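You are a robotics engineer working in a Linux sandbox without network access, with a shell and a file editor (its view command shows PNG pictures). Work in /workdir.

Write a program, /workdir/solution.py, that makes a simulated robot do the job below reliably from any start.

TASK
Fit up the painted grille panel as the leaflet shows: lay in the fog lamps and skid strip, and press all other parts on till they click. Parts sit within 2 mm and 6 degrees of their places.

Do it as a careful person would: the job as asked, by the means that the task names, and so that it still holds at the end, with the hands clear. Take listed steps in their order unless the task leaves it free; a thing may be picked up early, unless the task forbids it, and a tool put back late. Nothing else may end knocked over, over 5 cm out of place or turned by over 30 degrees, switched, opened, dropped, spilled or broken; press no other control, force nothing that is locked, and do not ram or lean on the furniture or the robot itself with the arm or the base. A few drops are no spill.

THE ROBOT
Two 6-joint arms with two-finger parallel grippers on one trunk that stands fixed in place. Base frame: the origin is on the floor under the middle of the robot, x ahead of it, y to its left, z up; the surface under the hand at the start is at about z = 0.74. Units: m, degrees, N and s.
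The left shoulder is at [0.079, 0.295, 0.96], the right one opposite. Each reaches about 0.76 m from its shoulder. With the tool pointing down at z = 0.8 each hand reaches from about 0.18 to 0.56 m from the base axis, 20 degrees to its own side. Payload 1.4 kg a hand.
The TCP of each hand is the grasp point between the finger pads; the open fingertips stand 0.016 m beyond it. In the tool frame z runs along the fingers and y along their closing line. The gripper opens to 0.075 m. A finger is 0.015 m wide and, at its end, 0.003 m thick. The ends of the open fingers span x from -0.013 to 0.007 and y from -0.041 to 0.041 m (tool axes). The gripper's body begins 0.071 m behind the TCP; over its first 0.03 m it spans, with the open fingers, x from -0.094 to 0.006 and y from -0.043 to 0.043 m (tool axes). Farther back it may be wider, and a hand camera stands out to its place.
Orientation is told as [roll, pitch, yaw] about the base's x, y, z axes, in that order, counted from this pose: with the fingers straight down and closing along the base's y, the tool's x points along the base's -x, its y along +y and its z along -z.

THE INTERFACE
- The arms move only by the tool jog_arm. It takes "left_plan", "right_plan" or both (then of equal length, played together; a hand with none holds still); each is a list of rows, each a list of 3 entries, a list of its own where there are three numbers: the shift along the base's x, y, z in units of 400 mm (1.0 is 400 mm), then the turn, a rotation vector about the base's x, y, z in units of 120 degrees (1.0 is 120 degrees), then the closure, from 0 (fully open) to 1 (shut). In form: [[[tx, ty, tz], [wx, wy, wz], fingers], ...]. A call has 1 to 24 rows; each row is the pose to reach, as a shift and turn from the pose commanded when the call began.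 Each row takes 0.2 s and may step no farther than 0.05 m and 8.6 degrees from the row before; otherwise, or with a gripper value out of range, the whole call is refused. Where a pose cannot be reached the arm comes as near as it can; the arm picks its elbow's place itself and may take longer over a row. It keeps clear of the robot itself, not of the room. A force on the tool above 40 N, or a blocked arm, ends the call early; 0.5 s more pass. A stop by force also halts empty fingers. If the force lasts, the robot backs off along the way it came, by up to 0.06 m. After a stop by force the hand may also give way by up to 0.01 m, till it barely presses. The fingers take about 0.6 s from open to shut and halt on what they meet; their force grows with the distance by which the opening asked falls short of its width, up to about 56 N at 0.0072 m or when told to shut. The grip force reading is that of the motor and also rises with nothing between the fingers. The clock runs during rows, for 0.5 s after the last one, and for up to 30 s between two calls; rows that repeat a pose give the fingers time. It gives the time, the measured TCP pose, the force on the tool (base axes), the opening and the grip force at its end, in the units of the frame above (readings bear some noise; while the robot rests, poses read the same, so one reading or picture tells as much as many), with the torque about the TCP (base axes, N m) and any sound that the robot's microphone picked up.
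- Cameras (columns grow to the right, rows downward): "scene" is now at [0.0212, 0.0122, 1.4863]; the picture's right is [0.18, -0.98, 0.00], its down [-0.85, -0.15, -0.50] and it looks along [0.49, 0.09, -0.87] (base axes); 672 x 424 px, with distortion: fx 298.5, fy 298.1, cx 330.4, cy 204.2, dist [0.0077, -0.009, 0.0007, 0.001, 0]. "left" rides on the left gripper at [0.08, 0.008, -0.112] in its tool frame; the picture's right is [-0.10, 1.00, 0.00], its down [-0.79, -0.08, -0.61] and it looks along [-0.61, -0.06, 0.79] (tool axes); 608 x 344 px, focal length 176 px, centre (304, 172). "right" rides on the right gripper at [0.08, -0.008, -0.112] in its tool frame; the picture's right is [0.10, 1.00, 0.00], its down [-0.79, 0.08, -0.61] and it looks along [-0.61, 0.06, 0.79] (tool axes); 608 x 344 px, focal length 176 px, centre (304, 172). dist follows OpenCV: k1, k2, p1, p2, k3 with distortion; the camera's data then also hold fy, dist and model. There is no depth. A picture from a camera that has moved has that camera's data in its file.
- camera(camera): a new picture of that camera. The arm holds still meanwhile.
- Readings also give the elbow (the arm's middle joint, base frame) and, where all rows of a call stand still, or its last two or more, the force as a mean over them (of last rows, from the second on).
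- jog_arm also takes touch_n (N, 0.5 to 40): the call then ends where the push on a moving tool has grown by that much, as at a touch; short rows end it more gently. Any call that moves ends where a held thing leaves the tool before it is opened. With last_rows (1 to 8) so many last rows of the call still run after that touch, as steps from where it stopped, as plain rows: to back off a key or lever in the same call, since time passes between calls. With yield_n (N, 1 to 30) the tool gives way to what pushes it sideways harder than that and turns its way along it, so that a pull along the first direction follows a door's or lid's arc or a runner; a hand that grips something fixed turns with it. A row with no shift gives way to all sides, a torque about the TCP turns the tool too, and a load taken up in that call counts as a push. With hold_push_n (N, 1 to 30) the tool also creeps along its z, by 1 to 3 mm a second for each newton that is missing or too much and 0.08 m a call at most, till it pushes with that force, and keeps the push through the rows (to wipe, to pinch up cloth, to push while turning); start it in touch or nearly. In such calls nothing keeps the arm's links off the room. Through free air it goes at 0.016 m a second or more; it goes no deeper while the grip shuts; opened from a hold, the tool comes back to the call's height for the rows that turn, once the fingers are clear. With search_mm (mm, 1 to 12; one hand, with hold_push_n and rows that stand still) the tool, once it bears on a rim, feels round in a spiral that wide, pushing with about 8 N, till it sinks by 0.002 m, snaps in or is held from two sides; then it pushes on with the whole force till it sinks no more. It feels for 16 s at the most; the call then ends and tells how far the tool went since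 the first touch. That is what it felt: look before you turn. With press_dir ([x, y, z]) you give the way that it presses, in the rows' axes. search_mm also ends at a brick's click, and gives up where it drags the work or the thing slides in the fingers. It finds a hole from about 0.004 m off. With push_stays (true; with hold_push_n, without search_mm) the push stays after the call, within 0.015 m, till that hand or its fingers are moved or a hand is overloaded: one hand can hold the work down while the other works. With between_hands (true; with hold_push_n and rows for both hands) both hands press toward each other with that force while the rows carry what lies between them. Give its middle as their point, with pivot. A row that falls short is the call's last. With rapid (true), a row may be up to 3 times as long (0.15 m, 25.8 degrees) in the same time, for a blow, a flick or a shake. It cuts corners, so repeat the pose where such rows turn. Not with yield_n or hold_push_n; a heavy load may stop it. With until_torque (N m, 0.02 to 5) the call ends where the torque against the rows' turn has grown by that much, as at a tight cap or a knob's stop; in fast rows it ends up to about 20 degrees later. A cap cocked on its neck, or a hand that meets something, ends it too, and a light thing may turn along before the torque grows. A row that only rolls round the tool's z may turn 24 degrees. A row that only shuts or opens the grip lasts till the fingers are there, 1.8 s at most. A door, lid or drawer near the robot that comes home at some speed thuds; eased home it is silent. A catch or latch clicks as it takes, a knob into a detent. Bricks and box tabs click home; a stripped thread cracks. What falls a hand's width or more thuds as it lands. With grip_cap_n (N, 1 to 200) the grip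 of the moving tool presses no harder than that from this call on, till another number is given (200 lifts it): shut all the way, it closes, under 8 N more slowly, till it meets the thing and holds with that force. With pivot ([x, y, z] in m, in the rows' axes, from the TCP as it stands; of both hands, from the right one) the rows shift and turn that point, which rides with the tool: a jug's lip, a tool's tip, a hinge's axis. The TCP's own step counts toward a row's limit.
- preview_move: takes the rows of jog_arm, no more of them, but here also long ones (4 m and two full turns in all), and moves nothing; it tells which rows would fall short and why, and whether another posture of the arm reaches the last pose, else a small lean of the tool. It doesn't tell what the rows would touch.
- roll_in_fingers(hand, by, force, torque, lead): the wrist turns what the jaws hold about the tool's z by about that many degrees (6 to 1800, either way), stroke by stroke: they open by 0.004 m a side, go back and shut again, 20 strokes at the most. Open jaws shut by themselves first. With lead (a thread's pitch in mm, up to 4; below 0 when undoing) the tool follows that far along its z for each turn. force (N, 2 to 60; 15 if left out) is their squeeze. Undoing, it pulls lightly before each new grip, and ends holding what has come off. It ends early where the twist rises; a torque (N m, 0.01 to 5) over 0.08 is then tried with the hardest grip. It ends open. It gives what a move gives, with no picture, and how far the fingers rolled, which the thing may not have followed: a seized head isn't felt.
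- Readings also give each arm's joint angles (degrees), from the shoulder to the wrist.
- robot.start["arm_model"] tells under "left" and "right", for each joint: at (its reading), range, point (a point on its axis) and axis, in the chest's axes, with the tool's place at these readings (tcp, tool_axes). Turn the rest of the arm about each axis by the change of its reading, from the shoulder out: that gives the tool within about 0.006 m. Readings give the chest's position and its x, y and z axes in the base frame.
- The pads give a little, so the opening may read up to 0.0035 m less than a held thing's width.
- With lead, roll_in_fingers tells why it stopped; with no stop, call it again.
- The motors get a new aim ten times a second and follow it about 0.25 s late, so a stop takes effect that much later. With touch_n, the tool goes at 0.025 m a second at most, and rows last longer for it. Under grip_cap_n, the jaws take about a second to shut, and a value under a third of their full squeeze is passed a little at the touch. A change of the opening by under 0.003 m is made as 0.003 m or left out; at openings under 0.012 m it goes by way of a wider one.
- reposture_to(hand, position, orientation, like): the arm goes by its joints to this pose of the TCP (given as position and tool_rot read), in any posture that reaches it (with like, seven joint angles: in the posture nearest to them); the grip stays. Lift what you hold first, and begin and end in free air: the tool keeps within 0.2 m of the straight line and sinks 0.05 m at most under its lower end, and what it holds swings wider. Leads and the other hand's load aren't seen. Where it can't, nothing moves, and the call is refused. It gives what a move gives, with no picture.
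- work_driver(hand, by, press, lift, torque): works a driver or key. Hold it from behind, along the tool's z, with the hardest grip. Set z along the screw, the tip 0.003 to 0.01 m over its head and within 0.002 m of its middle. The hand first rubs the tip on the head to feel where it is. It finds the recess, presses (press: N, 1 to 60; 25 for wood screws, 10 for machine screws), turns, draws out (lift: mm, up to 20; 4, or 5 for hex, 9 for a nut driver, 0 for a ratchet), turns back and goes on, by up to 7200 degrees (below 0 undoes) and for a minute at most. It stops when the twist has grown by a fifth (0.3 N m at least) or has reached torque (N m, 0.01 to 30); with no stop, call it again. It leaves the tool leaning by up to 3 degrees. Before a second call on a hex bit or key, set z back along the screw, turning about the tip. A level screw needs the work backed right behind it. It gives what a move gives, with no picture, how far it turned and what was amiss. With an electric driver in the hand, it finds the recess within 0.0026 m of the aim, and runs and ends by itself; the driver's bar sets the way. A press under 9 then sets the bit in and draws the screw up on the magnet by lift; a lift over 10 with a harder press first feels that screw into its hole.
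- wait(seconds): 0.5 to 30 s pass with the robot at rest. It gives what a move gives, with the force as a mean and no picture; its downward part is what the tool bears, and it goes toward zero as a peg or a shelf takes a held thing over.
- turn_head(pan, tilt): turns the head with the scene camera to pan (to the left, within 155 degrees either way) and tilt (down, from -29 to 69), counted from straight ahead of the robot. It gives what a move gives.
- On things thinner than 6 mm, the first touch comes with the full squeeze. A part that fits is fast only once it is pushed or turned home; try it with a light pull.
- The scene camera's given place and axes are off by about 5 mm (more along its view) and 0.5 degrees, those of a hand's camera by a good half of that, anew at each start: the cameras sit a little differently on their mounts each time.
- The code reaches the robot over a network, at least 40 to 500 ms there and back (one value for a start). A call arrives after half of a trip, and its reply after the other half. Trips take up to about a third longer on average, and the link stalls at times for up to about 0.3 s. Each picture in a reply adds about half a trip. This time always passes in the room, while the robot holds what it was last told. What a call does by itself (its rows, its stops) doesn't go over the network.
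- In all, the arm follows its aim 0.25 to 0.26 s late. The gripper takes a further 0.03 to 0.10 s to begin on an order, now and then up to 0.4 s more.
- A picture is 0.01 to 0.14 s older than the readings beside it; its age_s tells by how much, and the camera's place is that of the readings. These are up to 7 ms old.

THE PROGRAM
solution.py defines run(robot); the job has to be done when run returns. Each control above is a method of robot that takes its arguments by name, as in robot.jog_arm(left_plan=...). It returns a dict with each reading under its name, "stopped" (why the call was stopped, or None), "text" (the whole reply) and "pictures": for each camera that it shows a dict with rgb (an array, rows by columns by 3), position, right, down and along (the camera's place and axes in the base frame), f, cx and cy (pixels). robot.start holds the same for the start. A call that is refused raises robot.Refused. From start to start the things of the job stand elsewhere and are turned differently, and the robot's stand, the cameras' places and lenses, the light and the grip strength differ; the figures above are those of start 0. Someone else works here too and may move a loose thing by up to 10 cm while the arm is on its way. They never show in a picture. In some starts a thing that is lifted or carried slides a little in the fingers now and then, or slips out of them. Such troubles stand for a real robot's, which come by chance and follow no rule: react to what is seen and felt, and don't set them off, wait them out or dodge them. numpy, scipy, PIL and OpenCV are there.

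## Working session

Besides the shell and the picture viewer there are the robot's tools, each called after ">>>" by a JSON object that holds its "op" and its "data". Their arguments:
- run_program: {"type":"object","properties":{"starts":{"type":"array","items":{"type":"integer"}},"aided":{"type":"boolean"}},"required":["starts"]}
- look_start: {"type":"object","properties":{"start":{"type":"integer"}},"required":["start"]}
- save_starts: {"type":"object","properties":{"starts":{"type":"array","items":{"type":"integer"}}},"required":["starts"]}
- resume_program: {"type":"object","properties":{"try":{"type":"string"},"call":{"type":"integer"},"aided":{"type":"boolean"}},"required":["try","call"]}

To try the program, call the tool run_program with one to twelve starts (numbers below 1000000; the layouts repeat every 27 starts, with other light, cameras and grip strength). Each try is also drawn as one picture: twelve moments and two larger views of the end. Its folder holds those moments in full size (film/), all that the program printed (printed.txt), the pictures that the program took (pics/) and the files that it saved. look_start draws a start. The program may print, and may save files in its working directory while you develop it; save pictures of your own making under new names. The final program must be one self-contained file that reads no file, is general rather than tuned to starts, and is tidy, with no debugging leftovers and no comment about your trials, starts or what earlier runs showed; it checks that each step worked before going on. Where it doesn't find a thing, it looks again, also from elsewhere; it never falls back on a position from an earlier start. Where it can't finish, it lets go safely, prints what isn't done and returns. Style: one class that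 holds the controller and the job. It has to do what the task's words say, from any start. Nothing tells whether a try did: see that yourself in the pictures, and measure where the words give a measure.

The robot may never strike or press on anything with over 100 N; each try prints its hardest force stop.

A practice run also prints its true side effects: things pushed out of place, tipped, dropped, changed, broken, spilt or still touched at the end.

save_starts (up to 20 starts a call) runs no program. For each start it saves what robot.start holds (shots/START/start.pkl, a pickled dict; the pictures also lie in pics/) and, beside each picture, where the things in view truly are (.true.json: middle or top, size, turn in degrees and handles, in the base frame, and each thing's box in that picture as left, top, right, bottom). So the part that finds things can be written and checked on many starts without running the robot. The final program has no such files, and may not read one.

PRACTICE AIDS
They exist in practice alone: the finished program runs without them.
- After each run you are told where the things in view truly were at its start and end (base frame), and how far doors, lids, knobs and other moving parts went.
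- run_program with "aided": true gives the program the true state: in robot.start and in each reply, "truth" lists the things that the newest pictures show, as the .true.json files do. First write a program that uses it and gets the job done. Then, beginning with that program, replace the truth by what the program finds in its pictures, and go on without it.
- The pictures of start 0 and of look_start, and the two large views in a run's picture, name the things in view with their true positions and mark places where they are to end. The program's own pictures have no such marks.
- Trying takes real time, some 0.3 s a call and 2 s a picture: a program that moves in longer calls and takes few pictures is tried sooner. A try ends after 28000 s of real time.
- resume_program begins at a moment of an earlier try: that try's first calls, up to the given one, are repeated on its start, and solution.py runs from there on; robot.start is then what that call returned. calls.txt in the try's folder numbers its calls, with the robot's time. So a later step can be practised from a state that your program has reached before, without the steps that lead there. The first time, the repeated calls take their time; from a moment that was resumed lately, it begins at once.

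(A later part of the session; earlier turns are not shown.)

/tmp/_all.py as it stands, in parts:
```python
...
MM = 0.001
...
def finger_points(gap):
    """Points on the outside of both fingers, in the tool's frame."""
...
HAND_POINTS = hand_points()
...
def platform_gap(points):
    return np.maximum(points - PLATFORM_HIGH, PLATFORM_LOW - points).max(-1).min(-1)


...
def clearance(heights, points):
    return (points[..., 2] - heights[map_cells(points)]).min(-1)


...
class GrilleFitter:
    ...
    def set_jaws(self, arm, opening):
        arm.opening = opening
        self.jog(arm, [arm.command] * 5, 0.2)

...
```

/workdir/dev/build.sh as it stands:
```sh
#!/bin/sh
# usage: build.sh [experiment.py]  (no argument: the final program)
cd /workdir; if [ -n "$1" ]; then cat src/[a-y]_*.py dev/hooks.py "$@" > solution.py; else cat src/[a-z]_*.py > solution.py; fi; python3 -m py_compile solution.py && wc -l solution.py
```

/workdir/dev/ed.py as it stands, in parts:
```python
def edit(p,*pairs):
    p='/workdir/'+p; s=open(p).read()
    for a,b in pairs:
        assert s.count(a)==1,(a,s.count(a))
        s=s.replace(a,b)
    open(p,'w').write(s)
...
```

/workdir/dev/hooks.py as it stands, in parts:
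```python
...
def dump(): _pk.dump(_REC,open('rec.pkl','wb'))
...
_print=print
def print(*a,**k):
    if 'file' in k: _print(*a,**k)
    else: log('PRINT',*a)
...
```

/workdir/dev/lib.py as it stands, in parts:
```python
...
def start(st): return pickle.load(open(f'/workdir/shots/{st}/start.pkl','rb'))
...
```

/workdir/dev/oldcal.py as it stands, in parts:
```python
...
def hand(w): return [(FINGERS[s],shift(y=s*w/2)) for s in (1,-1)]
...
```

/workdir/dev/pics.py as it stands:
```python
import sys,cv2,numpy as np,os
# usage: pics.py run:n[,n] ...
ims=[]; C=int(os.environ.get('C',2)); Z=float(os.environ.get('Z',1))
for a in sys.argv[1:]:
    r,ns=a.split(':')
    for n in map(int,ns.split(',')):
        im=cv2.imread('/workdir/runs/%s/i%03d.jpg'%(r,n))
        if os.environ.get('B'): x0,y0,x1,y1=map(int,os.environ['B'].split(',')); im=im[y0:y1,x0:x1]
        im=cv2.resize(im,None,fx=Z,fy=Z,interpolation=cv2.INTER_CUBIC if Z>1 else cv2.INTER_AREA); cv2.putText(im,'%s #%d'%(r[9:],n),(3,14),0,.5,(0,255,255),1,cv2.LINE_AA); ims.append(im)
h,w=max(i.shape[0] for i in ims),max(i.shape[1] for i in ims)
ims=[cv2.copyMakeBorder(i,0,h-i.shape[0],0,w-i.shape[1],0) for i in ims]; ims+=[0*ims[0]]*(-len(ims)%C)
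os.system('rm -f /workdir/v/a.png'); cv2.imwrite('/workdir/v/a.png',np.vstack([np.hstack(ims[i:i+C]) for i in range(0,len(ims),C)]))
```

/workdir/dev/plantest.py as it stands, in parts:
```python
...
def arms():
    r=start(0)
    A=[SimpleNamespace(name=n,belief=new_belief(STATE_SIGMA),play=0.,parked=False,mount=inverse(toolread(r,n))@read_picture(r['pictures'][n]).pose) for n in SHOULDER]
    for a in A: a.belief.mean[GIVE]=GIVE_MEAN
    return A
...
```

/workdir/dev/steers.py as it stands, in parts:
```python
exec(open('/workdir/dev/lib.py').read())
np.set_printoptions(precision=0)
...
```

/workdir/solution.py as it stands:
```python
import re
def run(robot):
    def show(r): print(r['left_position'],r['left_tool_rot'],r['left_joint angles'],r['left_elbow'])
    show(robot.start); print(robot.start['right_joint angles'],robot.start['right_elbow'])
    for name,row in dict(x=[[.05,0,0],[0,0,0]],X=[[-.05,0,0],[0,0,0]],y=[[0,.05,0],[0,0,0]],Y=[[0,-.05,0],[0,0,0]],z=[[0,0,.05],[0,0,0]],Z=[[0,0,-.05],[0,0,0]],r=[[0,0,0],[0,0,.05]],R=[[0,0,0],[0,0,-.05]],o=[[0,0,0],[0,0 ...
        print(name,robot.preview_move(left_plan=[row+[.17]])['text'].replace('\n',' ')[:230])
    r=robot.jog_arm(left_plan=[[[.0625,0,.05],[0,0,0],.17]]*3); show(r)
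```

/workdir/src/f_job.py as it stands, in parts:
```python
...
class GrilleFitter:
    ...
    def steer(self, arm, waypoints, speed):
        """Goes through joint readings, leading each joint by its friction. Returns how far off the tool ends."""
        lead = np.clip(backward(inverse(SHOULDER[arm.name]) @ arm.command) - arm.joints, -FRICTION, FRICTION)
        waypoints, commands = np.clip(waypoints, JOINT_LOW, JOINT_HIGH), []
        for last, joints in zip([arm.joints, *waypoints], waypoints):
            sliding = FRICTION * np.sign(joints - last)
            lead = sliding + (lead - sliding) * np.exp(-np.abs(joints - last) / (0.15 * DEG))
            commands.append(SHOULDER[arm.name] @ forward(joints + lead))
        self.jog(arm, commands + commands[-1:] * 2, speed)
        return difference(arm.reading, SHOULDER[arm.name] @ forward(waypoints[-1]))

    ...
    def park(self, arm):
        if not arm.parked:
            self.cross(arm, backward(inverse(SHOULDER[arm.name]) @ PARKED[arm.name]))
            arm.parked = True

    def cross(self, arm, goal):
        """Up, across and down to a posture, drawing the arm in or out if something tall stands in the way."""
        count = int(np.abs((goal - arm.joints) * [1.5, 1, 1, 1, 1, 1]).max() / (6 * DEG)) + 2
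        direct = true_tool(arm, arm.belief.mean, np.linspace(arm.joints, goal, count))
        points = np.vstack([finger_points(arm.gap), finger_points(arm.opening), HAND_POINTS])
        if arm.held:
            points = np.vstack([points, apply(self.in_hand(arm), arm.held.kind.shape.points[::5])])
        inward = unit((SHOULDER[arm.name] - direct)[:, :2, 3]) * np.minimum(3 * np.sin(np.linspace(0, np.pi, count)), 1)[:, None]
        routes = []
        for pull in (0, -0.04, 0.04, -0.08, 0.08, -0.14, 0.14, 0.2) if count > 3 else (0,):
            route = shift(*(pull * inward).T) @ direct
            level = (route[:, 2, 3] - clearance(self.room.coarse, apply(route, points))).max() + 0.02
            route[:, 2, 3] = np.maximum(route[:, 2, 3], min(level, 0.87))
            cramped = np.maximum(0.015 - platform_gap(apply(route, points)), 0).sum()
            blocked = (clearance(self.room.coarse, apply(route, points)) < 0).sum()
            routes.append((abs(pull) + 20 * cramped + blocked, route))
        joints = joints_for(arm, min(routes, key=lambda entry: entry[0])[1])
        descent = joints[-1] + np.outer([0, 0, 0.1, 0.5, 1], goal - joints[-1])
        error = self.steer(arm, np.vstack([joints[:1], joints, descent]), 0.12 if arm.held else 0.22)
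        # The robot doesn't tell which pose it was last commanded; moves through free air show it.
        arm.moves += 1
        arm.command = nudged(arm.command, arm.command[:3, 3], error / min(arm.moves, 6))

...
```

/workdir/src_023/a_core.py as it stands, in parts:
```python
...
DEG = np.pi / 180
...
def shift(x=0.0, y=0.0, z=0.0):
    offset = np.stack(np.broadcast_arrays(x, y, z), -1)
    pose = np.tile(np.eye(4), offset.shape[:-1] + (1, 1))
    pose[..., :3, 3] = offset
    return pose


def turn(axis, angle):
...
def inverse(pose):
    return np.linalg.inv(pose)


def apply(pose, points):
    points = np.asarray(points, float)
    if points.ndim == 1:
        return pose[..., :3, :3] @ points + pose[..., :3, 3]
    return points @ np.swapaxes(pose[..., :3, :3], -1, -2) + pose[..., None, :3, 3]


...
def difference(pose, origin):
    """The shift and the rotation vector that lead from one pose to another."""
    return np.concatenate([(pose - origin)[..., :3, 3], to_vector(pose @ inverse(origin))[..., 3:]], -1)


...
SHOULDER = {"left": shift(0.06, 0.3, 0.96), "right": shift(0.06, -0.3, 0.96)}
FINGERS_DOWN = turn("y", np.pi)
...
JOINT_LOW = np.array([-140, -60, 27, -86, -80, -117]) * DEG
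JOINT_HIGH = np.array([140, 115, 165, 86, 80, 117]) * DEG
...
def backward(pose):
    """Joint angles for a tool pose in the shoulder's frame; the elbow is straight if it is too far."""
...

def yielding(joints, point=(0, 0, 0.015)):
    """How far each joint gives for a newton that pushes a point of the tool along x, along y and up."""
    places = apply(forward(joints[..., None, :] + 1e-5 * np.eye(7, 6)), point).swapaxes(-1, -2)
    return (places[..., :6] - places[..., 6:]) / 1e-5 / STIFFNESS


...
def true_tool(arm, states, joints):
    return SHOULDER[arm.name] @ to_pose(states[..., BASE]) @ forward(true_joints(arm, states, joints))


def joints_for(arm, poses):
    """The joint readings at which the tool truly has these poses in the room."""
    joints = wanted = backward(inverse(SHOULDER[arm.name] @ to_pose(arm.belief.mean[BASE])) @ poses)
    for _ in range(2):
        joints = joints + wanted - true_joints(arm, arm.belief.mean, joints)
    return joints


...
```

>>> {"op": "resume_program", "data": {"try": "023_start173", "call": 764, "aided": true}}

```text
start 173: the program ran to its end; ended at 1643 s after 10 calls; force stops 0; side effects: none; picture: runs/024_start173/film.png
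truly, at the start (base frame, m): fog lamp middle [0.676, 0.255, 0.758], turned -93.0 degrees; fog lamp middle [0.596, 0.466, 0.758], turned -154.0 degrees; skid strip middle [0.53, -0.316, 0.746], turned 2.0 degrees; longest chrome slat middle [0.37, 0.331, 0.747], turned -93.0 degrees; long chrome slat middle [0.353, 0.079, 0.747], turned -87.0 degrees; short chrome slat middle [0.297, 0.039, 0.747], turned -95.0 degrees; shortest chrome slat middle [0.306, 0.3, 0.747], turned -112.0 degrees; lamp ring middle [0.571, 0.599, 0.749], turned 104.0 degrees; lamp ring middle [0.359, 0.639, 0.749], turned -117.0 degrees; running lamp middle [0.474, 0.593, 0.749], turned -19.0 degrees; running lamp middle [0.525, 0.488, 0.749], turned -70.0 degrees; parking sensor middle [0.656, 0.13, 0.75], turned -70.0 degrees; parking sensor middle [0.545, -0.07, 0.75], turned -49.0 degrees; radar cover middle [0.276, -0.278, 0.748], turned -170.0 degrees; front camera middle [0.695, 0.001, 0.751], turned 133.0 degrees; towing eye cover middle [0.439, -0.094, 0.748], turned -144.0 degrees
truly, at the end (base frame, m): fog lamp middle [0.519, -0.005, 0.776], turned -76.0 degrees; fog lamp middle [0.525, 0.367, 0.776], turned -149.0 degrees; skid strip middle [0.53, -0.316, 0.746], turned 2.0 degrees; longest chrome slat middle [0.594, 0.18, 0.779], turned -91.0 degrees; long chrome slat middle [0.566, 0.181, 0.779], turned 89.0 degrees; short chrome slat middle [0.538, 0.181, 0.779], turned 89.0 degrees; shortest chrome slat middle [0.51, 0.181, 0.779], turned 89.0 degrees; lamp ring middle [0.52, -0.005, 0.783], turned 65.0 degrees; lamp ring middle [0.525, 0.367, 0.783], turned 40.0 degrees; running lamp middle [0.586, -0.008, 0.776], turned 89.0 degrees; running lamp middle [0.591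, 0.368, 0.776], turned -91.0 degrees; parking sensor middle [0.488, 0.306, 0.772], turned -21.0 degrees; parking sensor middle [0.484, 0.058, 0.772], turned -35.0 degrees; radar cover middle [0.276, -0.278, 0.748], turned -170.0 degrees; front camera middle [0.472, 0.182, 0.775], turned 90.0 degrees; towing eye cover middle [0.471, 0.122, 0.775], turned -70.0 degrees
[0.2653, -0.2527, 0.7816] [-14.4, -8.5, 40.4] [69.2, 77.3, 0.0, 25.9, 65.8, 102.6, 107.3] [0.1591, 0.0408, 1.018]
[-75.9, 8.3, 0.0, 90.8, 80.6, 90.1, -5.9] [0.074, -0.3559, 1.2209]
x left hand would fall short: row 1 (row 1: the arm can't take that pose from this posture; short by 0.008 m and 0.0 degrees; no clear posture reaches the last pose from here; it does with the tool turned by [-14.0, 1.0, -4.0] degre
X every row is in reach
y every row is in reach
Y left hand would fall short: row 1 (row 1: the arm can't take that pose from this posture; short by 0.017 m and 0.0 degrees; no clear posture reaches the last pose from here; it does with the tool turned by [-14.0, 1.0, -4.0] degre
z every row is in reach
Z left hand would fall short: row 1 (row 1: the arm would meet the robot's body; short by 0.02 m and 0.0 degrees; no clear posture reaches the last pose from here; it does with the tool turned by [-9.0, 12.0, -3.0] degrees about the
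r every row is in reach
R every row is in reach
o every row is in reach
[0.2712, -0.2498, 0.7842] [-13.7, -8.8, 40.1] [68.5, 81.4, 0.0, 16.9, 71.2, 102.5, 106.4] [0.1628, 0.039, 0.9991]
```

```bash
cd /workdir && cat > /tmp/e.py <<'E'
exec(open('/workdir/dev/ed.py').read())
edit('src/a_core.py',
("def yielding(",'''def limited(joints):
    """Joint angles brought within their limits. An elbow that is too straight bends without lowering the hand."""
    bending = np.maximum(JOINT_LOW[2] - joints[..., 2:3], 0)
    return np.clip(joints + bending * [0, -0.49, 1, -0.51, 0, 0], JOINT_LOW, JOINT_HIGH)


def yielding('''))
edit('src/f_job.py',
("np.clip(waypoints, JOINT_LOW, JOINT_HIGH), []","limited(waypoints), []"),
("""            route[:, 2, 3] = np.maximum(route[:, 2, 3], min(level, 0.87))
            cramped = np.maximum(0.015 - platform_gap(apply(route, points)), 0).sum()
            blocked = (clearance(self.room.coarse, apply(route, points)) < 0).sum()
            routes.append((abs(pull) + 20 * cramped + blocked, route))
        joints = joints_for(arm, min(routes, key=lambda entry: entry[0])[1])
""","""            route[:, 2, 3] = np.maximum(route[:, 2, 3], min(level, 0.87))
            joints = limited(joints_for(arm, route))
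            swept = apply(true_tool(arm, arm.belief.mean, joints), points)
            cramped, blocked = np.maximum(0.015 - platform_gap(swept), 0), clearance(self.room.coarse, swept) < 0
            routes.append((abs(pull) + np.sum(20 * cramped + blocked), joints))
        joints = min(routes, key=lambda entry: entry[0])[1]
"""))
E
python3 /tmp/e.py
cat > dev/e25.py <<'E'
CAP=1500
def body(j):
    rb=j.robot.r; arm=j.arms[1]; j.park(j.arms[0]); rng=np.random.default_rng(int(abs(rb.start['left_position'][0])*1e5))
    j.cross(arm,backward(inverse(SHOULDER['right'])@shift(.38,-.25,.82)@FINGERS_DOWN)); u=rng.uniform; out=[]
    n=60000
    T=shift(u(.13,.26,n),u(-.42,.15,n),u(.755,.81,n))@turn('z',(b:=u(-1.2,1.2,n)))@turn('y',u(-.1,.85,n))@turn('z',u(-2,2,n)-b)@FINGERS_DOWN
    ok=np.ones(n,bool)
    for dx in (0,.1):
        q=backward(inverse(SHOULDER['right'])@shift(dx)@T); ok&=np.minimum(q-JOINT_LOW,JOINT_HIGH-q).min(1)>5*DEG
    for t in T[ok]:
        gap=rng.choice([0,.026,.07]); g=platform_gap(apply(t,np.vstack([finger_points(gap),HAND_POINTS])))
        if not -.012<g<.025: continue
        rows=[[(s[:3]/.4).tolist(),(s[3:]/DEG/120).tolist(),float(1-gap/WIDEST)] for s in difference(shift([.1,0])@t,arm.command)]
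        out.append((t,gap,rb.preview_move(right_plan=rows)['text'][:200]))
        if len(out)%100==0: _pk.dump(out,open('prev.pkl','wb'))
        if len(out)>=700 or _time.time()-_S.t0>900: break
    _pk.dump(out,open('prev.pkl','wb')); _print(len(out))
E
dev/build.sh dev/e25.py
```

```text
1794 solution.py
```

>>> {"op": "run_program", "data": {"starts": [178,179], "aided": true}}

```text
start 178: the program ran to its end; ended at 89 s after 703 calls; force stops 0; side effects: none; picture: runs/025_start178/film.png
truly, at the start (base frame, m): fog lamp middle [0.472, 0.463, 0.758], turned 18.0 degrees; fog lamp middle [0.714, 0.333, 0.758], turned -36.0 degrees; skid strip middle [0.348, -0.435, 0.746], turned -5.0 degrees; longest chrome slat middle [0.263, 0.232, 0.747], turned -99.0 degrees; long chrome slat middle [0.26, -0.111, 0.747], turned 84.0 degrees; short chrome slat middle [0.21, -0.119, 0.747], turned -88.0 degrees; shortest chrome slat middle [0.323, 0.208, 0.747], turned -79.0 degrees; lamp ring middle [0.564, 0.329, 0.749], turned -18.0 degrees; lamp ring middle [0.368, 0.348, 0.749], turned -88.0 degrees; running lamp middle [0.649, 0.431, 0.749], turned -93.0 degrees; running lamp middle [0.465, 0.321, 0.749], turned 111.0 degrees; parking sensor middle [0.603, -0.139, 0.75], turned -3.0 degrees; parking sensor middle [0.376, -0.368, 0.75], turned -77.0 degrees; radar cover middle [0.544, -0.411, 0.748], turned -120.0 degrees; front camera middle [0.453, -0.291, 0.751], turned 139.0 degrees; towing eye cover middle [0.342, -0.531, 0.748], turned 23.0 degrees
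truly, at the end (base frame, m): fog lamp middle [0.472, 0.463, 0.758], turned 18.0 degrees; fog lamp middle [0.714, 0.333, 0.758], turned -36.0 degrees; skid strip middle [0.348, -0.435, 0.746], turned -5.0 degrees; longest chrome slat middle [0.263, 0.232, 0.747], turned -99.0 degrees; long chrome slat middle [0.26, -0.111, 0.747], turned 84.0 degrees; short chrome slat middle [0.21, -0.119, 0.747], turned -88.0 degrees; shortest chrome slat middle [0.323, 0.208, 0.747], turned -79.0 degrees; lamp ring middle [0.564, 0.329, 0.749], turned -18.0 degrees; lamp ring middle [0.368, 0.348, 0.749], turned -88.0 degrees; running lamp middle [0.649, 0.431, 0.749], turned -93.0 degrees; running lamp middle [0.465, 0.321, 0.749], turned 111.0 degrees; parking sensor middle [0.603, -0.139, 0.75], turned -3.0 degrees; parking sensor middle [0.376, -0.368, 0.75], turned -77.0 degrees; radar cover middle [0.544, -0.411, 0.748], turned -120.0 degrees; front camera middle [0.453, -0.291, 0.751], turned 139.0 degrees; towing eye cover middle [0.342, -0.531, 0.748], turned 23.0 degrees
700

start 179: the program ran to its end; ended at 141 s after 703 calls; force stops 0; side effects: none; picture: runs/025_start179/film.png
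truly, at the start (base frame, m): fog lamp middle [0.328, 0.555, 0.758], turned 84.0 degrees; fog lamp middle [0.593, 0.334, 0.758], turned -137.0 degrees; skid strip middle [0.49, -0.37, 0.746], turned -174.0 degrees; longest chrome slat middle [0.298, 0.151, 0.747], turned -89.0 degrees; long chrome slat middle [0.34, 0.021, 0.747], turned -85.0 degrees; short chrome slat middle [0.262, -0.117, 0.747], turned -92.0 degrees; shortest chrome slat middle [0.357, 0.306, 0.747], turned -93.0 degrees; lamp ring middle [0.426, 0.369, 0.749], turned -143.0 degrees; lamp ring middle [0.54, 0.534, 0.749], turned 60.0 degrees; running lamp middle [0.364, 0.459, 0.749], turned -139.0 degrees; running lamp middle [0.429, 0.522, 0.749], turned -98.0 degrees; parking sensor middle [0.357, -0.182, 0.75], turned 148.0 degrees; parking sensor middle [0.443, -0.45, 0.75], turned 34.0 degrees; radar cover middle [0.45, -0.291, 0.748], turned 23.0 degrees; front camera middle [0.652, -0.159, 0.751], turned -12.0 degrees; towing eye cover middle [0.604, -0.253, 0.748], turned -176.0 degrees
truly, at the end (base frame, m): fog lamp middle [0.328, 0.555, 0.758], turned 84.0 degrees; fog lamp middle [0.593, 0.334, 0.758], turned -137.0 degrees; skid strip middle [0.49, -0.37, 0.746], turned -174.0 degrees; longest chrome slat middle [0.298, 0.151, 0.747], turned -89.0 degrees; long chrome slat middle [0.34, 0.021, 0.747], turned -85.0 degrees; short chrome slat middle [0.262, -0.117, 0.747], turned -92.0 degrees; shortest chrome slat middle [0.357, 0.306, 0.747], turned -93.0 degrees; lamp ring middle [0.426, 0.369, 0.749], turned -143.0 degrees; lamp ring middle [0.54, 0.534, 0.749], turned 60.0 degrees; running lamp middle [0.364, 0.459, 0.749], turned -139.0 degrees; running lamp middle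 [0.429, 0.522, 0.749], turned -98.0 degrees; parking sensor middle [0.357, -0.182, 0.75], turned 148.0 degrees; parking sensor middle [0.443, -0.45, 0.75], turned 34.0 degrees; radar cover middle [0.45, -0.291, 0.748], turned 23.0 degrees; front camera middle [0.652, -0.159, 0.751], turned -12.0 degrees; towing eye cover middle [0.604, -0.253, 0.748], turned -176.0 degrees
700
```

```bash
cd /workdir && cat > dev/prevfit.py <<'E'
exec(open('/workdir/dev/lib.py').read())
np.set_printoptions(precision=0)
L=sum((pickle.load(open(f'/workdir/runs/025_start{s}/prev.pkl','rb')) for s in (178,179)),[])
import collections
print(collections.Counter(re.sub(r'[\d.]{3,}','',t.split(';')[0])[-70:] for _,_,t in L))
L=[l for l in L if 'row 1' not in l[2]]
bad=np.array(['body' in t for _,_,t in L])
def gaps(P): return np.array([platform_gap(apply(t,np.vstack([finger_points(g),P]))) for t,g,_ in L])/MM
g=gaps(HAND_POINTS)
for a in range(-12,28,4): m=(g>=a)&(g<a+4); print(a,m.sum(),'bad %.2f'%bad[m].mean(),end='; ')
print()
def near(i):
    t,gap,txt=L[i]; P=np.vstack([finger_points(gap),HAND_POINTS]); k=platform_gap(apply(t,P)[:,None]).argmin()
    return gap,round(g[i]),P[k]/MM,Rotation.from_matrix((t@FINGERS_DOWN)[:3,:3]).as_euler('xyz',degrees=True),t[:3,3]/MM,re.findall(r'short by (\S+)',txt)
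for i in np.argsort(-g*bad)[:14]: print(*near(i))
print('free')
for i in np.argsort(g*~bad)[:6]: print(*near(i))
E
OMP_NUM_THREADS=1 python3 dev/prevfit.py
```

```text
Counter({'every row is in reach': 762, "nd would fall short: row 2 (row 2: the arm would meet the robot's body": 638})
-12 167 bad 0.88; -8 152 bad 0.82; -4 172 bad 0.72; 0 151 bad 0.57; 4 150 bad 0.38; 8 165 bad 0.30; 12 134 bad 0.18; 16 140 bad 0.13; 20 135 bad 0.06; 24 34 bad 0.03; 
0.0 25 [ 6.  3. 12.] [ 33. -22.  78.] [ 200. -224.  786.] ['0.006']
0.0 23 [ 6.  3. 17.] [18. 26. 67.] [ 201. -279.  806.] ['0.011']
0.0 23 [  6. -43. -71.] [-26.   0. -74.] [ 197. -327.  778.] ['0.009']
0.0 22 [  6.  11. -20.] [45.  0. 69.] [ 180. -378.  756.] ['0.009']
0.0 22 [  6. -43. -71.] [-21. -28. -85.] [ 206. -299.  809.] ['0.005']
0.0 22 [ 6. -6. -3.] [-36. -10. -80.] [ 192. -354.  774.] ['0.013']
0.0 22 [-84. -43. -44.] [-23.  -4. -87.] [ 206. -372.  799.] ['0.006']
0.0 21 [  6. -43. -71.] [-31. -26. -72.] [ 199. -348.  775.] ['0.008']
0.0 20 [ 6.  3. 12.] [27.  9. 61.] [ 197. -265.  791.] ['0.01']
0.0 20 [ 6. -6. -3.] [-32.  -3. -75.] [ 191. -181.  777.] ['0.015']
0.0 19 [  6.  43. -71.] [ 8. 14. 85.] [216. -32. 798.] ['0.005']
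0.0 19 [  6. -43. -71.] [-14.  19. -84.] [ 207. -152.  788.] ['0.006']
0.0 18 [  6.  11. -20.] [47. -4. 61.] [179.  76. 761.] ['0.013']
0.026 18 [ 6. 16. 17.] [10. 42. 75.] [ 205. -315.  802.] ['0.006']
free
0.07 -12 [  90.   16. -104.] [-10.   4. -17.] [ 212. -121.  757.] []
0.026 -12 [  90.   16. -104.] [-4.  0. 32.] [ 238. -350.  760.] []
0.07 -12 [  90.   16. -104.] [ -2.   3. -19.] [ 192. -161.  756.] []
0.0 -11 [  90.  -16. -104.] [ 4.  4. -5.] [ 221. -148.  755.] []
0.07 -11 [  90.   16. -104.] [-33.  17. -16.] [ 168. -288.  762.] []
0.07 -11 [  90.   16. -104.] [-0. -0. -1.] [217.  -4. 761.] []
```

```bash
cd /workdir && cat > dev/prevfit2.py <<'E'
exec(open('/workdir/dev/lib.py').read())
np.set_printoptions(precision=0)
L=sum((pickle.load(open(f'/workdir/runs/025_start{s}/prev.pkl','rb')) for s in (178,179)),[])
bad=np.array(['body' in t for _,_,t in L]); T=np.float32([l[0] for l in L]); G=np.float32([l[1] for l in L])
grid=np.float32(np.mgrid[-124:130:3,-90:91:3,-180:22:4].reshape(3,-1).T*MM)
def inside(i,P,s):
    Q=(P+np.float32([0,s*G[i]/2,0]))@T[i,:3,:3].T+T[i,:3,3]
    return (Q[:,0]<.166)&(Q[:,2]>.8)&(Q[:,2]<.875)&(Q[:,1]>-.44)
C=[]
for s in (0,1,-1):
    P=grid
    for i in np.flatnonzero(~bad): P=P[~inside(i,P,s)]
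    hit=np.zeros(len(P),int)
    for i in np.flatnonzero(bad): hit+=inside(i,P,s)
    P=P[hit>3]; C.append((s,P,np.array([inside(i,P,s) for i in np.flatnonzero(bad)])))
left=np.ones(bad.sum(),bool)
for k in range(16):
    s,P,H=max(C,key=lambda c:c[2][left].sum(0).max()); i=H[left].sum(0).argmax()
    print(s,P[i]/MM,H[left,i].sum(),end=' | '); left&=~H[:,i]
print('left',left.sum(),'of',bad.sum())
E
OMP_NUM_THREADS=1 timeout 560 python3 dev/prevfit2.py
```

```text
0 [  5.  57. -52.] 236 | 0 [  2. -57. -44.] 163 | 0 [-46.  60. -44.] 37 | 0 [  2. -54. -24.] 35 | 0 [  5.  45. -12.] 30 | 0 [  8. -39.   8.] 15 | 0 [-79. -60. -44.] 13 | 0 [11. 33.  8.] 12 | 0 [  5.  45. -28.] 10 | -1 [-124.   66.  -64.] 9 | 1 [  2. -48. -68.] 8 | 0 [ -4.  63. -72.] 5 | 0 [ -1.  48. -24.] 5 | 0 [17. 18.  0.] 5 | 0 [  35.    6. -108.] 5 | 0 [-19. -66. -76.] 4 | left 46 of 638
```

```bash
cd /workdir && sed -i 's/^L=\[l for l in L if .row 1. not in l\[2\]\]/L=[(l[0],.075,l[2]) for l in L]/; s/^print(collections.*//; s/\[:14\]/[:8]/; s/\[:6\]/[:0]/' dev/prevfit.py && OMP_NUM_THREADS=1 python3 dev/prevfit.py
python3 - <<'E'
s=open('/workdir/dev/e25.py').read()
s=s.replace("        gap=rng.choice([0,.026,.07]); g=","        gap=.026 if len(out)<900 else 0.0\n        if arm.opening!=gap: j.set_jaws(arm,gap)\n        g=").replace(">=700",">=1400").replace("<g<.025","<g<.03")
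open('/workdir/dev/e25.py','w').write(s)
E
dev/build.sh dev/e25.py
```

```text
-12 171 bad 0.87; -8 158 bad 0.73; -4 153 bad 0.48; 0 118 bad 0.12; 4 129 bad 0.04; 8 119 bad 0.04; 12 89 bad 0.00; 16 92 bad 0.00; 20 79 bad 0.00; 24 16 bad 0.00; 
0.075 11 [-110.   43.  -72.] [ 16.   6. 112.] [ 241. -317.  766.] ['0.003']
0.075 9 [  6. -68. -66.] [ 2. -3. -3.] [ 189. -289.  806.] ['0.038']
0.075 9 [  6. -68. -66.] [  1.  -1. -13.] [ 198. -293.  798.] ['0.018']
0.075 8 [-110.  -43.  -72.] [  -5.   -1. -107.] [ 242. -322.  767.] ['0.004']
0.075 8 [-100.   43.  -56.] [ 16.  -2. 105.] [ 225. -191.  778.] ['0.004']
0.075 8 [-110.   43.  -72.] [  4.  -6. 110.] [ 244. -229.  776.] ['0.005']
0.075 7 [  6. -68. -66.] [  1.  -2. -16.] [ 201. -294.  804.] ['0.018']
0.075 7 [  6. -43.  -3.] [ 18.  16. -12.] [ 191. -268.  805.] ['0.008']
free
1796 solution.py
```

>>> {"op": "run_program", "data": {"starts": [178], "aided": true}}

```text
start 178: the program ran to its end; ended at 171 s after 1405 calls; force stops 0; side effects: none; picture: runs/026_start178/film.png
truly, at the start (base frame, m): fog lamp middle [0.472, 0.463, 0.758], turned 18.0 degrees; fog lamp middle [0.714, 0.333, 0.758], turned -36.0 degrees; skid strip middle [0.348, -0.435, 0.746], turned -5.0 degrees; longest chrome slat middle [0.263, 0.232, 0.747], turned -99.0 degrees; long chrome slat middle [0.26, -0.111, 0.747], turned 84.0 degrees; short chrome slat middle [0.21, -0.119, 0.747], turned -88.0 degrees; shortest chrome slat middle [0.323, 0.208, 0.747], turned -79.0 degrees; lamp ring middle [0.564, 0.329, 0.749], turned -18.0 degrees; lamp ring middle [0.368, 0.348, 0.749], turned -88.0 degrees; running lamp middle [0.649, 0.431, 0.749], turned -93.0 degrees; running lamp middle [0.465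, 0.321, 0.749], turned 111.0 degrees; parking sensor middle [0.603, -0.139, 0.75], turned -3.0 degrees; parking sensor middle [0.376, -0.368, 0.75], turned -77.0 degrees; radar cover middle [0.544, -0.411, 0.748], turned -120.0 degrees; front camera middle [0.453, -0.291, 0.751], turned 139.0 degrees; towing eye cover middle [0.342, -0.531, 0.748], turned 23.0 degrees
truly, at the end (base frame, m): fog lamp middle [0.472, 0.463, 0.758], turned 18.0 degrees; fog lamp middle [0.714, 0.333, 0.758], turned -36.0 degrees; skid strip middle [0.348, -0.435, 0.746], turned -5.0 degrees; longest chrome slat middle [0.263, 0.232, 0.747], turned -99.0 degrees; long chrome slat middle [0.26, -0.111, 0.747], turned 84.0 degrees; short chrome slat middle [0.21, -0.119, 0.747], turned -88.0 degrees; shortest chrome slat middle [0.323, 0.208, 0.747], turned -79.0 degrees; lamp ring middle [0.564, 0.329, 0.749], turned -18.0 degrees; lamp ring middle [0.368, 0.348, 0.749], turned -88.0 degrees; running lamp middle [0.649, 0.431, 0.749], turned -93.0 degrees; running lamp middle [0.465, 0.321, 0.749], turned 111.0 degrees; parking sensor middle [0.603, -0.139, 0.75], turned -3.0 degrees; parking sensor middle [0.376, -0.368, 0.75], turned -77.0 degrees; radar cover middle [0.544, -0.411, 0.748], turned -120.0 degrees; front camera middle [0.453, -0.291, 0.751], turned 139.0 degrees; towing eye cover middle [0.342, -0.531, 0.748], turned 23.0 degrees
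1400
```

```bash
cd /workdir && sed -i "s#^L=sum.*#L=pickle.load(open('/workdir/runs/026_start178/prev.pkl','rb'))#; s/^L=\[(l\[0\],.075.*//" dev/prevfit.py && OMP_NUM_THREADS=1 python3 dev/prevfit.py; sed -i "s#^L=sum(\(.*\))\$#L=[(l[0],.075,l[2]) for l in sum(\1)]+pickle.load(open('/workdir/runs/026_start178/prev.pkl','rb'))#" dev/prevfit2.py && OMP_NUM_THREADS=1 timeout 560 python3 dev/prevfit2.py; cat dev/phead.py; grep -n "PLAN rivet" runs/023_start178/log.txt | head -3 | cut -c1-200; python3 dev/pics.py 023_start178:194,199
```

```text
-12 133 bad 0.86; -8 130 bad 0.63; -4 144 bad 0.39; 0 138 bad 0.07; 4 142 bad 0.01; 8 152 bad 0.01; 12 141 bad 0.03; 16 133 bad 0.00; 20 117 bad 0.00; 24 120 bad 0.00; 
0.0 14 [ 6. -3. 12.] [ -6.   5. -10.] [ 188. -345.  797.] ['0.017']
0.026 14 [  6. -43. -66.] [  1.  -1. -13.] [ 198. -293.  798.] ['0.018']
0.026 14 [  6. -43. -66.] [  1.  -2. -16.] [ 201. -294.  804.] ['0.02']
0.0 12 [6. 4. 5.] [-13.  16.  -1.] [ 186. -328.  794.] ['0.007']
0.026 11 [  6. -43. -66.] [ 2. -3. -3.] [ 189. -289.  806.] ['0.039']
0.026 5 [  6. -18.   5.] [ 1.  3. -6.] [ 179. -295.  808.] ['0.045']
0.026 4 [  6. -35. -46.] [-13.  32. -25.] [159. -69. 759.] ['0.003']
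0.026 2 [ 6. 16. 12.] [18. 28.  8.] [ 178. -405.  800.] ['0.004']
free
1 [  5.  18. -48.] 288 | -1 [  5. -18. -44.] 216 | 1 [ 5.  6. -8.] 63 | -1 [  2. -15. -20.] 40 | 1 [-49.  24. -48.] 38 | 0 [14. -3.  0.] 25 | 1 [  5.  12. -32.] 24 | 1 [  5.  21. -56.] 18 | -1 [-82. -21. -44.] 15 | -1 [ 5. -6.  8.] 11 | 0 [ -1. -39. -68.] 10 | 1 [5. 0. 8.] 10 | 0 [  5.  -9. -36.] 8 | -1 [ -4. -24. -80.] 7 | 1 [-64.  30. -84.] 6 | 1 [ -1.   9. -20.] 6 | left 120 of 905
exec(open('/workdir/dev/plantest.py').read().split("if __name__=='__main__':\n  A=arms")[0].replace("exec(open('/workdir/dev/dettest.py').read())","exec(open('/workdir/dev/dettest.py').read().split('if __name__')[0])"))
529: 714 1435.8 PLAN rivet right cost 15 at [ 334.2 -311.4] [  0  35 -37] -> [  0 -40  10] w16 seat #167 
549: 753 1508.5 PLAN rivet right cost 23 at [ 415.7 -363. ] [  0 -27 -95] -> [  0  48 130] w16 seat #174 
576: 792 1588.2 PLAN rivet right cost 159 at [ 210.8 -278.7] [ -4  17 -37] -> [-4 17 76] w20 STOP [ 262.7 -119.1] #182 
```

View /workdir/v/a.png

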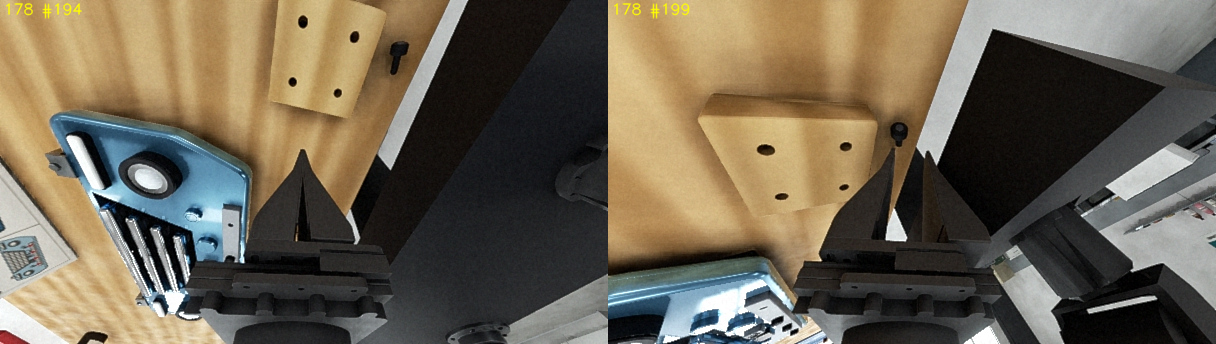

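```bash
cd /workdir; cat dev/plantest.py | cut -c1-260; cat > /tmp/t.py <<'E'
exec(open('/workdir/dev/lib.py').read())
Ls=pickle.load(open('/workdir/dev/layouts.pkl','rb'))
print(type(Ls),str(Ls[16])[:300])
E
python3 /tmp/t.py; for d in runs/01[789]_* runs/02[03]_*; do grep -h "PLAN rivet" $d/log.txt | sed -E 's/.* at \[ *([-0-9.]+) +([-0-9.]+) *\].*/\1 \2/' | awk -v d=$d '$1<215{printf "%d:(%d,%d) ", substr(d,15)%27,$1,$2}'; done
```

```text
exec(open('/workdir/dev/dettest.py').read())
LAY=pickle.load(open('/workdir/dev/layouts.pkl','rb'))
def arms():
    r=start(0)
    A=[SimpleNamespace(name=n,belief=new_belief(STATE_SIGMA),play=0.,parked=False,mount=inverse(toolread(r,n))@read_picture(r['pictures'][n]).pose) for n in SHOULDER]
    for a in A: a.belief.mean[GIVE]=GIVE_MEAN
    return A
def world(st): return LAY[st][0],truth_parts(LAY[st][1])
TAB=(MAP_POINTS[...,0]>.24)&(abs(MAP_POINTS[...,1])<.5)
def room_for(P,parts,q): return make_room([(PANEL,P)]+[(x.kind.shape,x.pose) for x in parts if x is not q],np.zeros(MAP_SIZE,np.float32),TAB,[])
def ang(T): return 'lean%.0f/sl%.0f'%(np.arccos(min(-T[2,2],1))/DEG,np.arcsin(T[2,1])/DEG)
if __name__=='__main__':
  A=arms(); TH=float(os.environ.get('TH',70))
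  for st in map(int,sys.argv[1:]):
    P,parts=world(st)
    for kind in LEAFLET:
        for k,q in enumerate(sorted([x for x in parts if x.kind is kind],key=lambda x:-x.pose[1,3])):
            t=time.time(); seat=P@kind.seats[k]; pl=plan_carry(A,room_for(P,parts,q),q,seat)
            T=q.pose@pl.approach
            if pl.cost>TH or pl.width>.07: print(st,SHORT[kind.name],q.pose[:2,3],'cost %.0f'%pl.cost,pl.arm.name[0],'w%.0f'%(pl.width*1e3),ang(T),'el%.0f'%(joints_for(pl.arm,T)[2]/DEG),'->',ang(pl.end@pl.grip),'seat' if pl.seat is not None else pl.end[:2,3],'
            q.pose=seat
<class 'dict'> (array([[-0.09,  1.  ,  0.  ,  0.44],
       [-1.  , -0.09,  0.  , -0.01],
       [ 0.  , -0.  ,  1.  ,  0.77],
       [ 0.  ,  0.  ,  0.  ,  1.  ]]), [{'name': 'fog lamp', 'centre': [0.472, 0.463, 0.758], 'size': [0.048, 0.048, 0.036], 'yaw': 18.0, 'tilt': 0, 'foot_top_z': [0.74, 0.776], 'box': [12
1:(175,-349) 12:(212,-244) 16:(174,-323) 16:(213,-271) 12:(207,-246) 12:(208,-250) 16:(210,-278) 16:(168,-330) 16:(168,-330) 16:(168,-330) 16:(171,-331) 16:(170,-331) 16:(171,-330) 
```

```bash
cd /workdir && cat src/e_finding.py | grep -v '^\s*$'; grep -n "def " dev/lib.py | cut -c1-150 | tail -5
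```

```text
# Finding things. A picture is laid out on the map, and shapes are matched against what differs from the table.
SMALLEST_PATCH = 80 * MM**2 / MAP_CELL**2
UNSEEN_EVIDENCE = np.float32(-0.05)
def patches_of(mask):
    """The cells of each connected patch that is large enough to matter."""
    _, labels, sizes, _ = cv2.connectedComponentsWithStats(np.uint8(mask))
    return [np.argwhere(labels == label) for label in range(1, len(sizes)) if sizes[label, 4] > SMALLEST_PATCH]
def mask_of(cells):
    mask = np.zeros(MAP_SIZE, bool)
    mask[tuple(cells.T)] = True
    return mask
def hull_of(patches):
    hull = np.zeros(MAP_SIZE, np.uint8)
    if patches:
        cv2.fillConvexPoly(hull, cv2.convexHull(np.int32(np.vstack(patches)[:, ::-1])), 1)
    return hull > 0
def lay_out(picture, bodies):
    """How much each cell of the map speaks for each colour (1) or for bare table (-1), where the table is in sight."""
    points = apply(inverse(picture.pose), MAP_POINTS)
    pixels = project(picture, points)
    flat = (np.indices(picture.rgb.shape[1::-1]).T[::2, ::2] - picture.middle) / picture.focal
    rays = unit(np.dstack([flat, np.ones(flat.shape[:2])]))
    hidden = np.isfinite(cast(moved(inverse(picture.pose), bodies), rays.reshape(-1, 3))[0]).reshape(rays.shape[:2])
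    steep = norm(points) < 1.8 * (picture.pose[2, 3] - TABLE_Z)
    seen = steep & in_frame(picture, pixels) & ~grown(sample(np.float32(hidden), pixels / 2) > 0.3, 3 * MM)
    view = sample(picture.rgb, pixels)
    light = view.mean(-1)
    warmth = (view[..., 0] - view[..., 2]) / (view[..., 0] + view[..., 2] + 20)
    wood = ~grown(~seen | (warmth < 0.2) | (light < 60), 7 * MM)
    stretches = patches_of(wood)
    table = hull_of([cells for cells in stretches if len(cells) > 0.06 * max(map(len, stretches))])
    scanned, seen = seen, seen & table
    if wood.any():
        light, warmth = light / np.median(light[wood]), warmth / np.median(warmth[wood])
    present = np.clip(np.maximum((0.55 - warmth) / 0.2, (0.62 - 0.25 * warmth - light) / 0.12), -1, 1)
    blue, dark, pale = np.clip([-4 * warmth - 0.4, (0.7 - light) / 0.3, (light - 0.7) / 0.3], 0, 1)
    fits = [np.full(MAP_SIZE, 0.3), 1.5 * dark - 0.5 - 0.5 * blue, 1.3 * np.maximum(blue, 0.7 * pale) - 0.3,
            1 - 0.8 * dark - blue, 2 * pale - 1 - blue, 0.9 - blue]
    evidence = np.float32([np.where(present > 0, present * fit, present) for fit in fits])
    evidence[BLACK] = np.maximum(evidence[BLACK], np.clip((0.56 - light) / 0.2, -1, 0.4) - blue)
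    evidence[CHROME] = np.maximum(evidence[CHROME], cv2.dilate(evidence[CHROME], np.ones((3, 3))) - 0.6)
    return SimpleNamespace(evidence=np.where(seen, evidence, UNSEEN_EVIDENCE), seen=seen, scanned=scanned, table=table,
                           present=~grown(~grown(seen & (present > 0), 2 * MM), 2 * MM), light=light,
                           picture=picture, eye=picture.pose[:3, 3])
def score_of(match):
    return match.score
def match_shape(view, evidence, cells, kind, tilt, yaw):
    """The best place among some cells for a part that lies in this way, with how well it explains them."""
    pose = lying(kind, *MAP_POINTS[tuple((cells.min(0) + cells.max(0)) // 2)][:2], yaw, tilt)
    solids = [apply(pose, solid) - view.eye for solid in kind.shape.solids]
    shadows = [(view.eye[:2] + s[:, :2] * (TABLE_Z - view.eye[2]) / s[:, 2:] - MAP_CORNER) / MAP_CELL for s in solids]
    corner = np.floor(np.vstack(shadows).min(0)).astype(int)
    template = np.full(np.int32(np.vstack(shadows).max(0) - corner + 2), 255, np.uint8)
    for index in np.argsort([-norm(solid.mean(0)) for solid in solids]):
        corners = shadows[index] - corner - 0.5 * unit(shadows[index] - shadows[index].mean(0))
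        cv2.fillConvexPoly(template, cv2.convexHull(np.int32(16 * corners[:, ::-1])), int(kind.shape.colours[index]), shift=4)
    extent = np.ptp(cells, axis=0)
    play = np.minimum(np.maximum(extent, template.shape - extent) // 2, 80) + 8
    window = np.ix_(*(np.arange(corner[k] - play[k], corner[k] + play[k] + template.shape[k]) % MAP_SIZE[k] for k in (0, 1)))
    scores = sum(cv2.matchTemplate(evidence[colour][window], np.float32(template == colour), cv2.TM_CCORR)
                 for colour in set(kind.shape.colours))
    offset = np.unravel_index(scores.argmax(), scores.shape) - play
    covered = (np.argwhere(template < 255) + corner + offset) % MAP_SIZE
    seen = view.seen[tuple(covered.T)]
    return SimpleNamespace(kind=kind, tilt=tilt, yaw=yaw, pose=shift(*offset * MAP_CELL) @ pose, covered=covered,
                           score=scores.max(), quality=scores.max() / ((seen & (template[template < 255] != WOOD)).sum() + 10))
def outline_shown(picture, match):
    """How well a picture bears out the outline of a match."""
    fit = trace(picture, new_belief([2 * MM, 2 * MM, MM, 0, 0, 6 * DEG]),
                lambda states: inverse(picture.pose) @ nudged(match.pose, middle(match), states), [(match.kind.shape, shift())], [])
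    return fit.share * fit.length
def match_patch(view, cells, kinds):
    """For each kind of part, its best match with a patch of cells or some of it; the best of these comes first."""
    evidence = np.where(view.seen & ~grown(mask_of(cells), 4 * MM), np.float32(-1), view.evidence)
    evidence[WOOD] = np.maximum(evidence[WOOD], 0)
    angles = np.arange(0, 180, 0.5) * DEG
    across = np.column_stack([-np.sin(angles), np.cos(angles)]) @ cells.T
    direction = angles[np.argmax([np.square(np.convolve(np.bincount(np.int32(4 * (row - row.min()))), np.ones(12))).sum()
                                  for row in across])]
    matches = []
    for kind in [kind for kind in kinds if kind.width * max(kind.width, kind.length) < 6 * len(cells) * MAP_CELL**2]:
        ways = []
        for tilt in kind.tilts:
            yaws = np.arange(0, 360, 20) if tilt else np.arange(0, 180, 15) if 0 < kind.length < 0.1 else [0]
            rough = max((match_shape(view, evidence, cells, kind, tilt, direction + yaw * DEG) for yaw in yaws), key=score_of)
            yaws = rough.yaw + np.arange(-4, 5) * 0.8 * MM / kind.shape.radius
            ways.append(max((match_shape(view, evidence, cells, kind, tilt, yaw) for yaw in yaws), key=score_of))
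        ways = [way for way in ways if way.quality > 0.5] or ways[:1]
        matches.append(max(ways, key=lambda way: len(ways) > 1 and outline_shown(view.picture, way)))
    return sorted(matches, key=score_of, reverse=True)
def set_aside_bulky(view):
    """The cells that bulky things take up. They count as unseen from here on; what only borders on them doesn't."""
    bulky = np.zeros(MAP_SIZE, bool)
    for cells in patches_of(view.present):
        area, sides = len(cells) * MAP_CELL**2, np.multiply(cv2.minAreaRect(np.int32(cells))[1], MAP_CELL)
        if area > min(max(0.006, 0.6 * sides.prod(), 0.045 * sides.max()), 0.03):
            core = ~grown(~mask_of(cells), 0.03)
            body = mask_of(cells) & grown(core, 0.043 if core.any() else np.inf)
            # A smaller patch may be just the label of a carton that has the colour of the table.
            bulky |= cv2.dilate(np.uint8(body), np.ones((15, 75) if area < 0.02 else (1, 1))) > 0
            view.seen &= ~body
    view.present &= ~bulky
    view.evidence[:, ~view.seen] = UNSEEN_EVIDENCE
    return bulky
def find_things(view, kinds):
    """The sightings on the table, each a list of what it may be."""
    sightings, solid = [], ~grown(view.evidence[WOOD] <= 0, 2.5 * MM)
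    bridged = view.present | grown(view.present, 0.025) & ~view.seen
    patches = [cells[view.present[tuple(cells.T)]] for cells in patches_of(bridged)]
    while patches:
        cells = patches.pop()
        likely = len(cells) > SMALLEST_PATCH and solid[tuple(cells.T)].any() and reach_to(MAP_POINTS[tuple(cells.T)]).min() < LONGEST_REACH
        matches = match_patch(view, cells, kinds) if likely else []
        if matches and matches[0].quality > 0.3:
            best = matches[0]
            taken = grown(hull_of([best.covered]), 4 * MM)
            rest = mask_of(cells) & ~taken
            if len(cells) - rest.sum() > 0.8 * SMALLEST_PATCH:
                round_it = grown(taken, 3 * MM) & ~taken
                whole = view.seen[taken | grown(mask_of(cells), 4 * MM) & grown(taken, 0.025)].mean() > 0.985
                merit = best.quality - view.evidence[:, round_it][1:].max(0).mean()
                for match in matches:
                    match.whole, match.eye, match.worth = whole, view.eye, merit - 0.35 + 3 * (match.score / best.score - 1)
                sightings.append(matches)
                patches += patches_of(rest)
    return sightings
def identify(sightings, kinds):
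    """The parts that the sightings most likely are, given that each entry of kinds is there once."""
    worths = [[max([0] + [match.worth for match in matches if match.kind is kind]) for kind in kinds] for matches in sightings]
    pairs = zip(*linear_sum_assignment(np.reshape(worths, (len(sightings), len(kinds))), maximize=True))
    return [match for row, column in pairs for match in sightings[row]
            if match.kind is kinds[column] and match.worth == worths[row][column]]
def without(things, unwanted):
    return [thing for thing in things if not any(thing is other for other in unwanted)]
def others_than(sightings, parts):
    return [matches for matches in sightings if len(without(matches, parts)) == len(matches)]
def of_kind(parts, kind):
    return [part for part in parts if part.kind is kind]
def bodies_of(parts):
    return [(part.kind.shape, part.pose) for part in parts]
def middle(part):
    return apply(part.pose, part.kind.shape.centre)
def nearest(parts, other):
    return min(parts, key=lambda part: norm(middle(part) - middle(other)))
def overlap(part, other):
    """Whether two sightings are of the same thing."""
    first, second = (apply(p.pose, p.kind.shape.centre + np.outer(np.linspace(-0.3, 0.3, 15), [p.kind.length, 0, 0]))
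                     for p in (part, other))
    return norm(first[:, None, :2] - second[:, :2]).min() < 0.008 + 0.3 * (part.kind.width + other.kind.width)
def merge_sightings(known, found, view):
    """What is known after a new view. Of two sightings of a thing, the fuller or else the closer one counts."""
    def rank(match):
        return match.whole, match.eye[2] < 1.3 if match.whole else match.score
    found = [new for new in found if not any(overlap(new[0], old[0]) and rank(old[0]) > rank(new[0]) for old in known)]
    return found + [old for old in known if not any(overlap(new[0], old[0]) for new in found)
                    and not view.seen[map_cells(apply(old[0].pose, 1.3 * old[0].kind.shape.points))].all()]
def find_block(view):
    """The wooden block, which shows only by its four holes, as a list of bodies."""
    grain = cv2.blur(np.abs(view.light - cv2.blur(view.light, (21, 21))), (21, 21))
    spots = cv2.morphologyEx(view.light, cv2.MORPH_BLACKHAT, np.ones((9, 9))) - 4 * grain
    spots = cv2.dilate(spots * view.seen, np.ones((3, 3)))
    matches = []
    for yaw in np.arange(0, 90, 3) * DEG:
        holes = np.zeros((49, 49), np.uint8)
        holes[tuple(np.int32(24.5 + 32 * MM / MAP_CELL * turn("z", yaw + np.arange(45, 360, 90) * DEG)[:, :2, 0].T))] = 1
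        _, score, _, (column, row) = cv2.minMaxLoc(cv2.erode(spots, holes))
        matches.append((score, yaw, row, column))
    score, yaw, row, column = max(matches)
    top = MAP_POINTS[row, column] + (view.eye - MAP_POINTS[row, column]) * BLOCK.height / (view.eye[2] - TABLE_Z)
    return [(BLOCK.shape, lying(BLOCK, *top[:2], yaw, 0.0))] if score > 0.02 else []
46:def asfit(pic,f,key='T'):
49:def label(im,t): im=np.ascontiguousarray(im); cv2.putText(im,str(t),(3,14),0,.45,(255,255,0),1,cv2.LINE_AA); return im
50:def crop(pic,f,fits,half=45,size=300,t=''):
52:def plot(series,w=300,h=200,t='',lim=None):
58:def picjoints(R,n):
```

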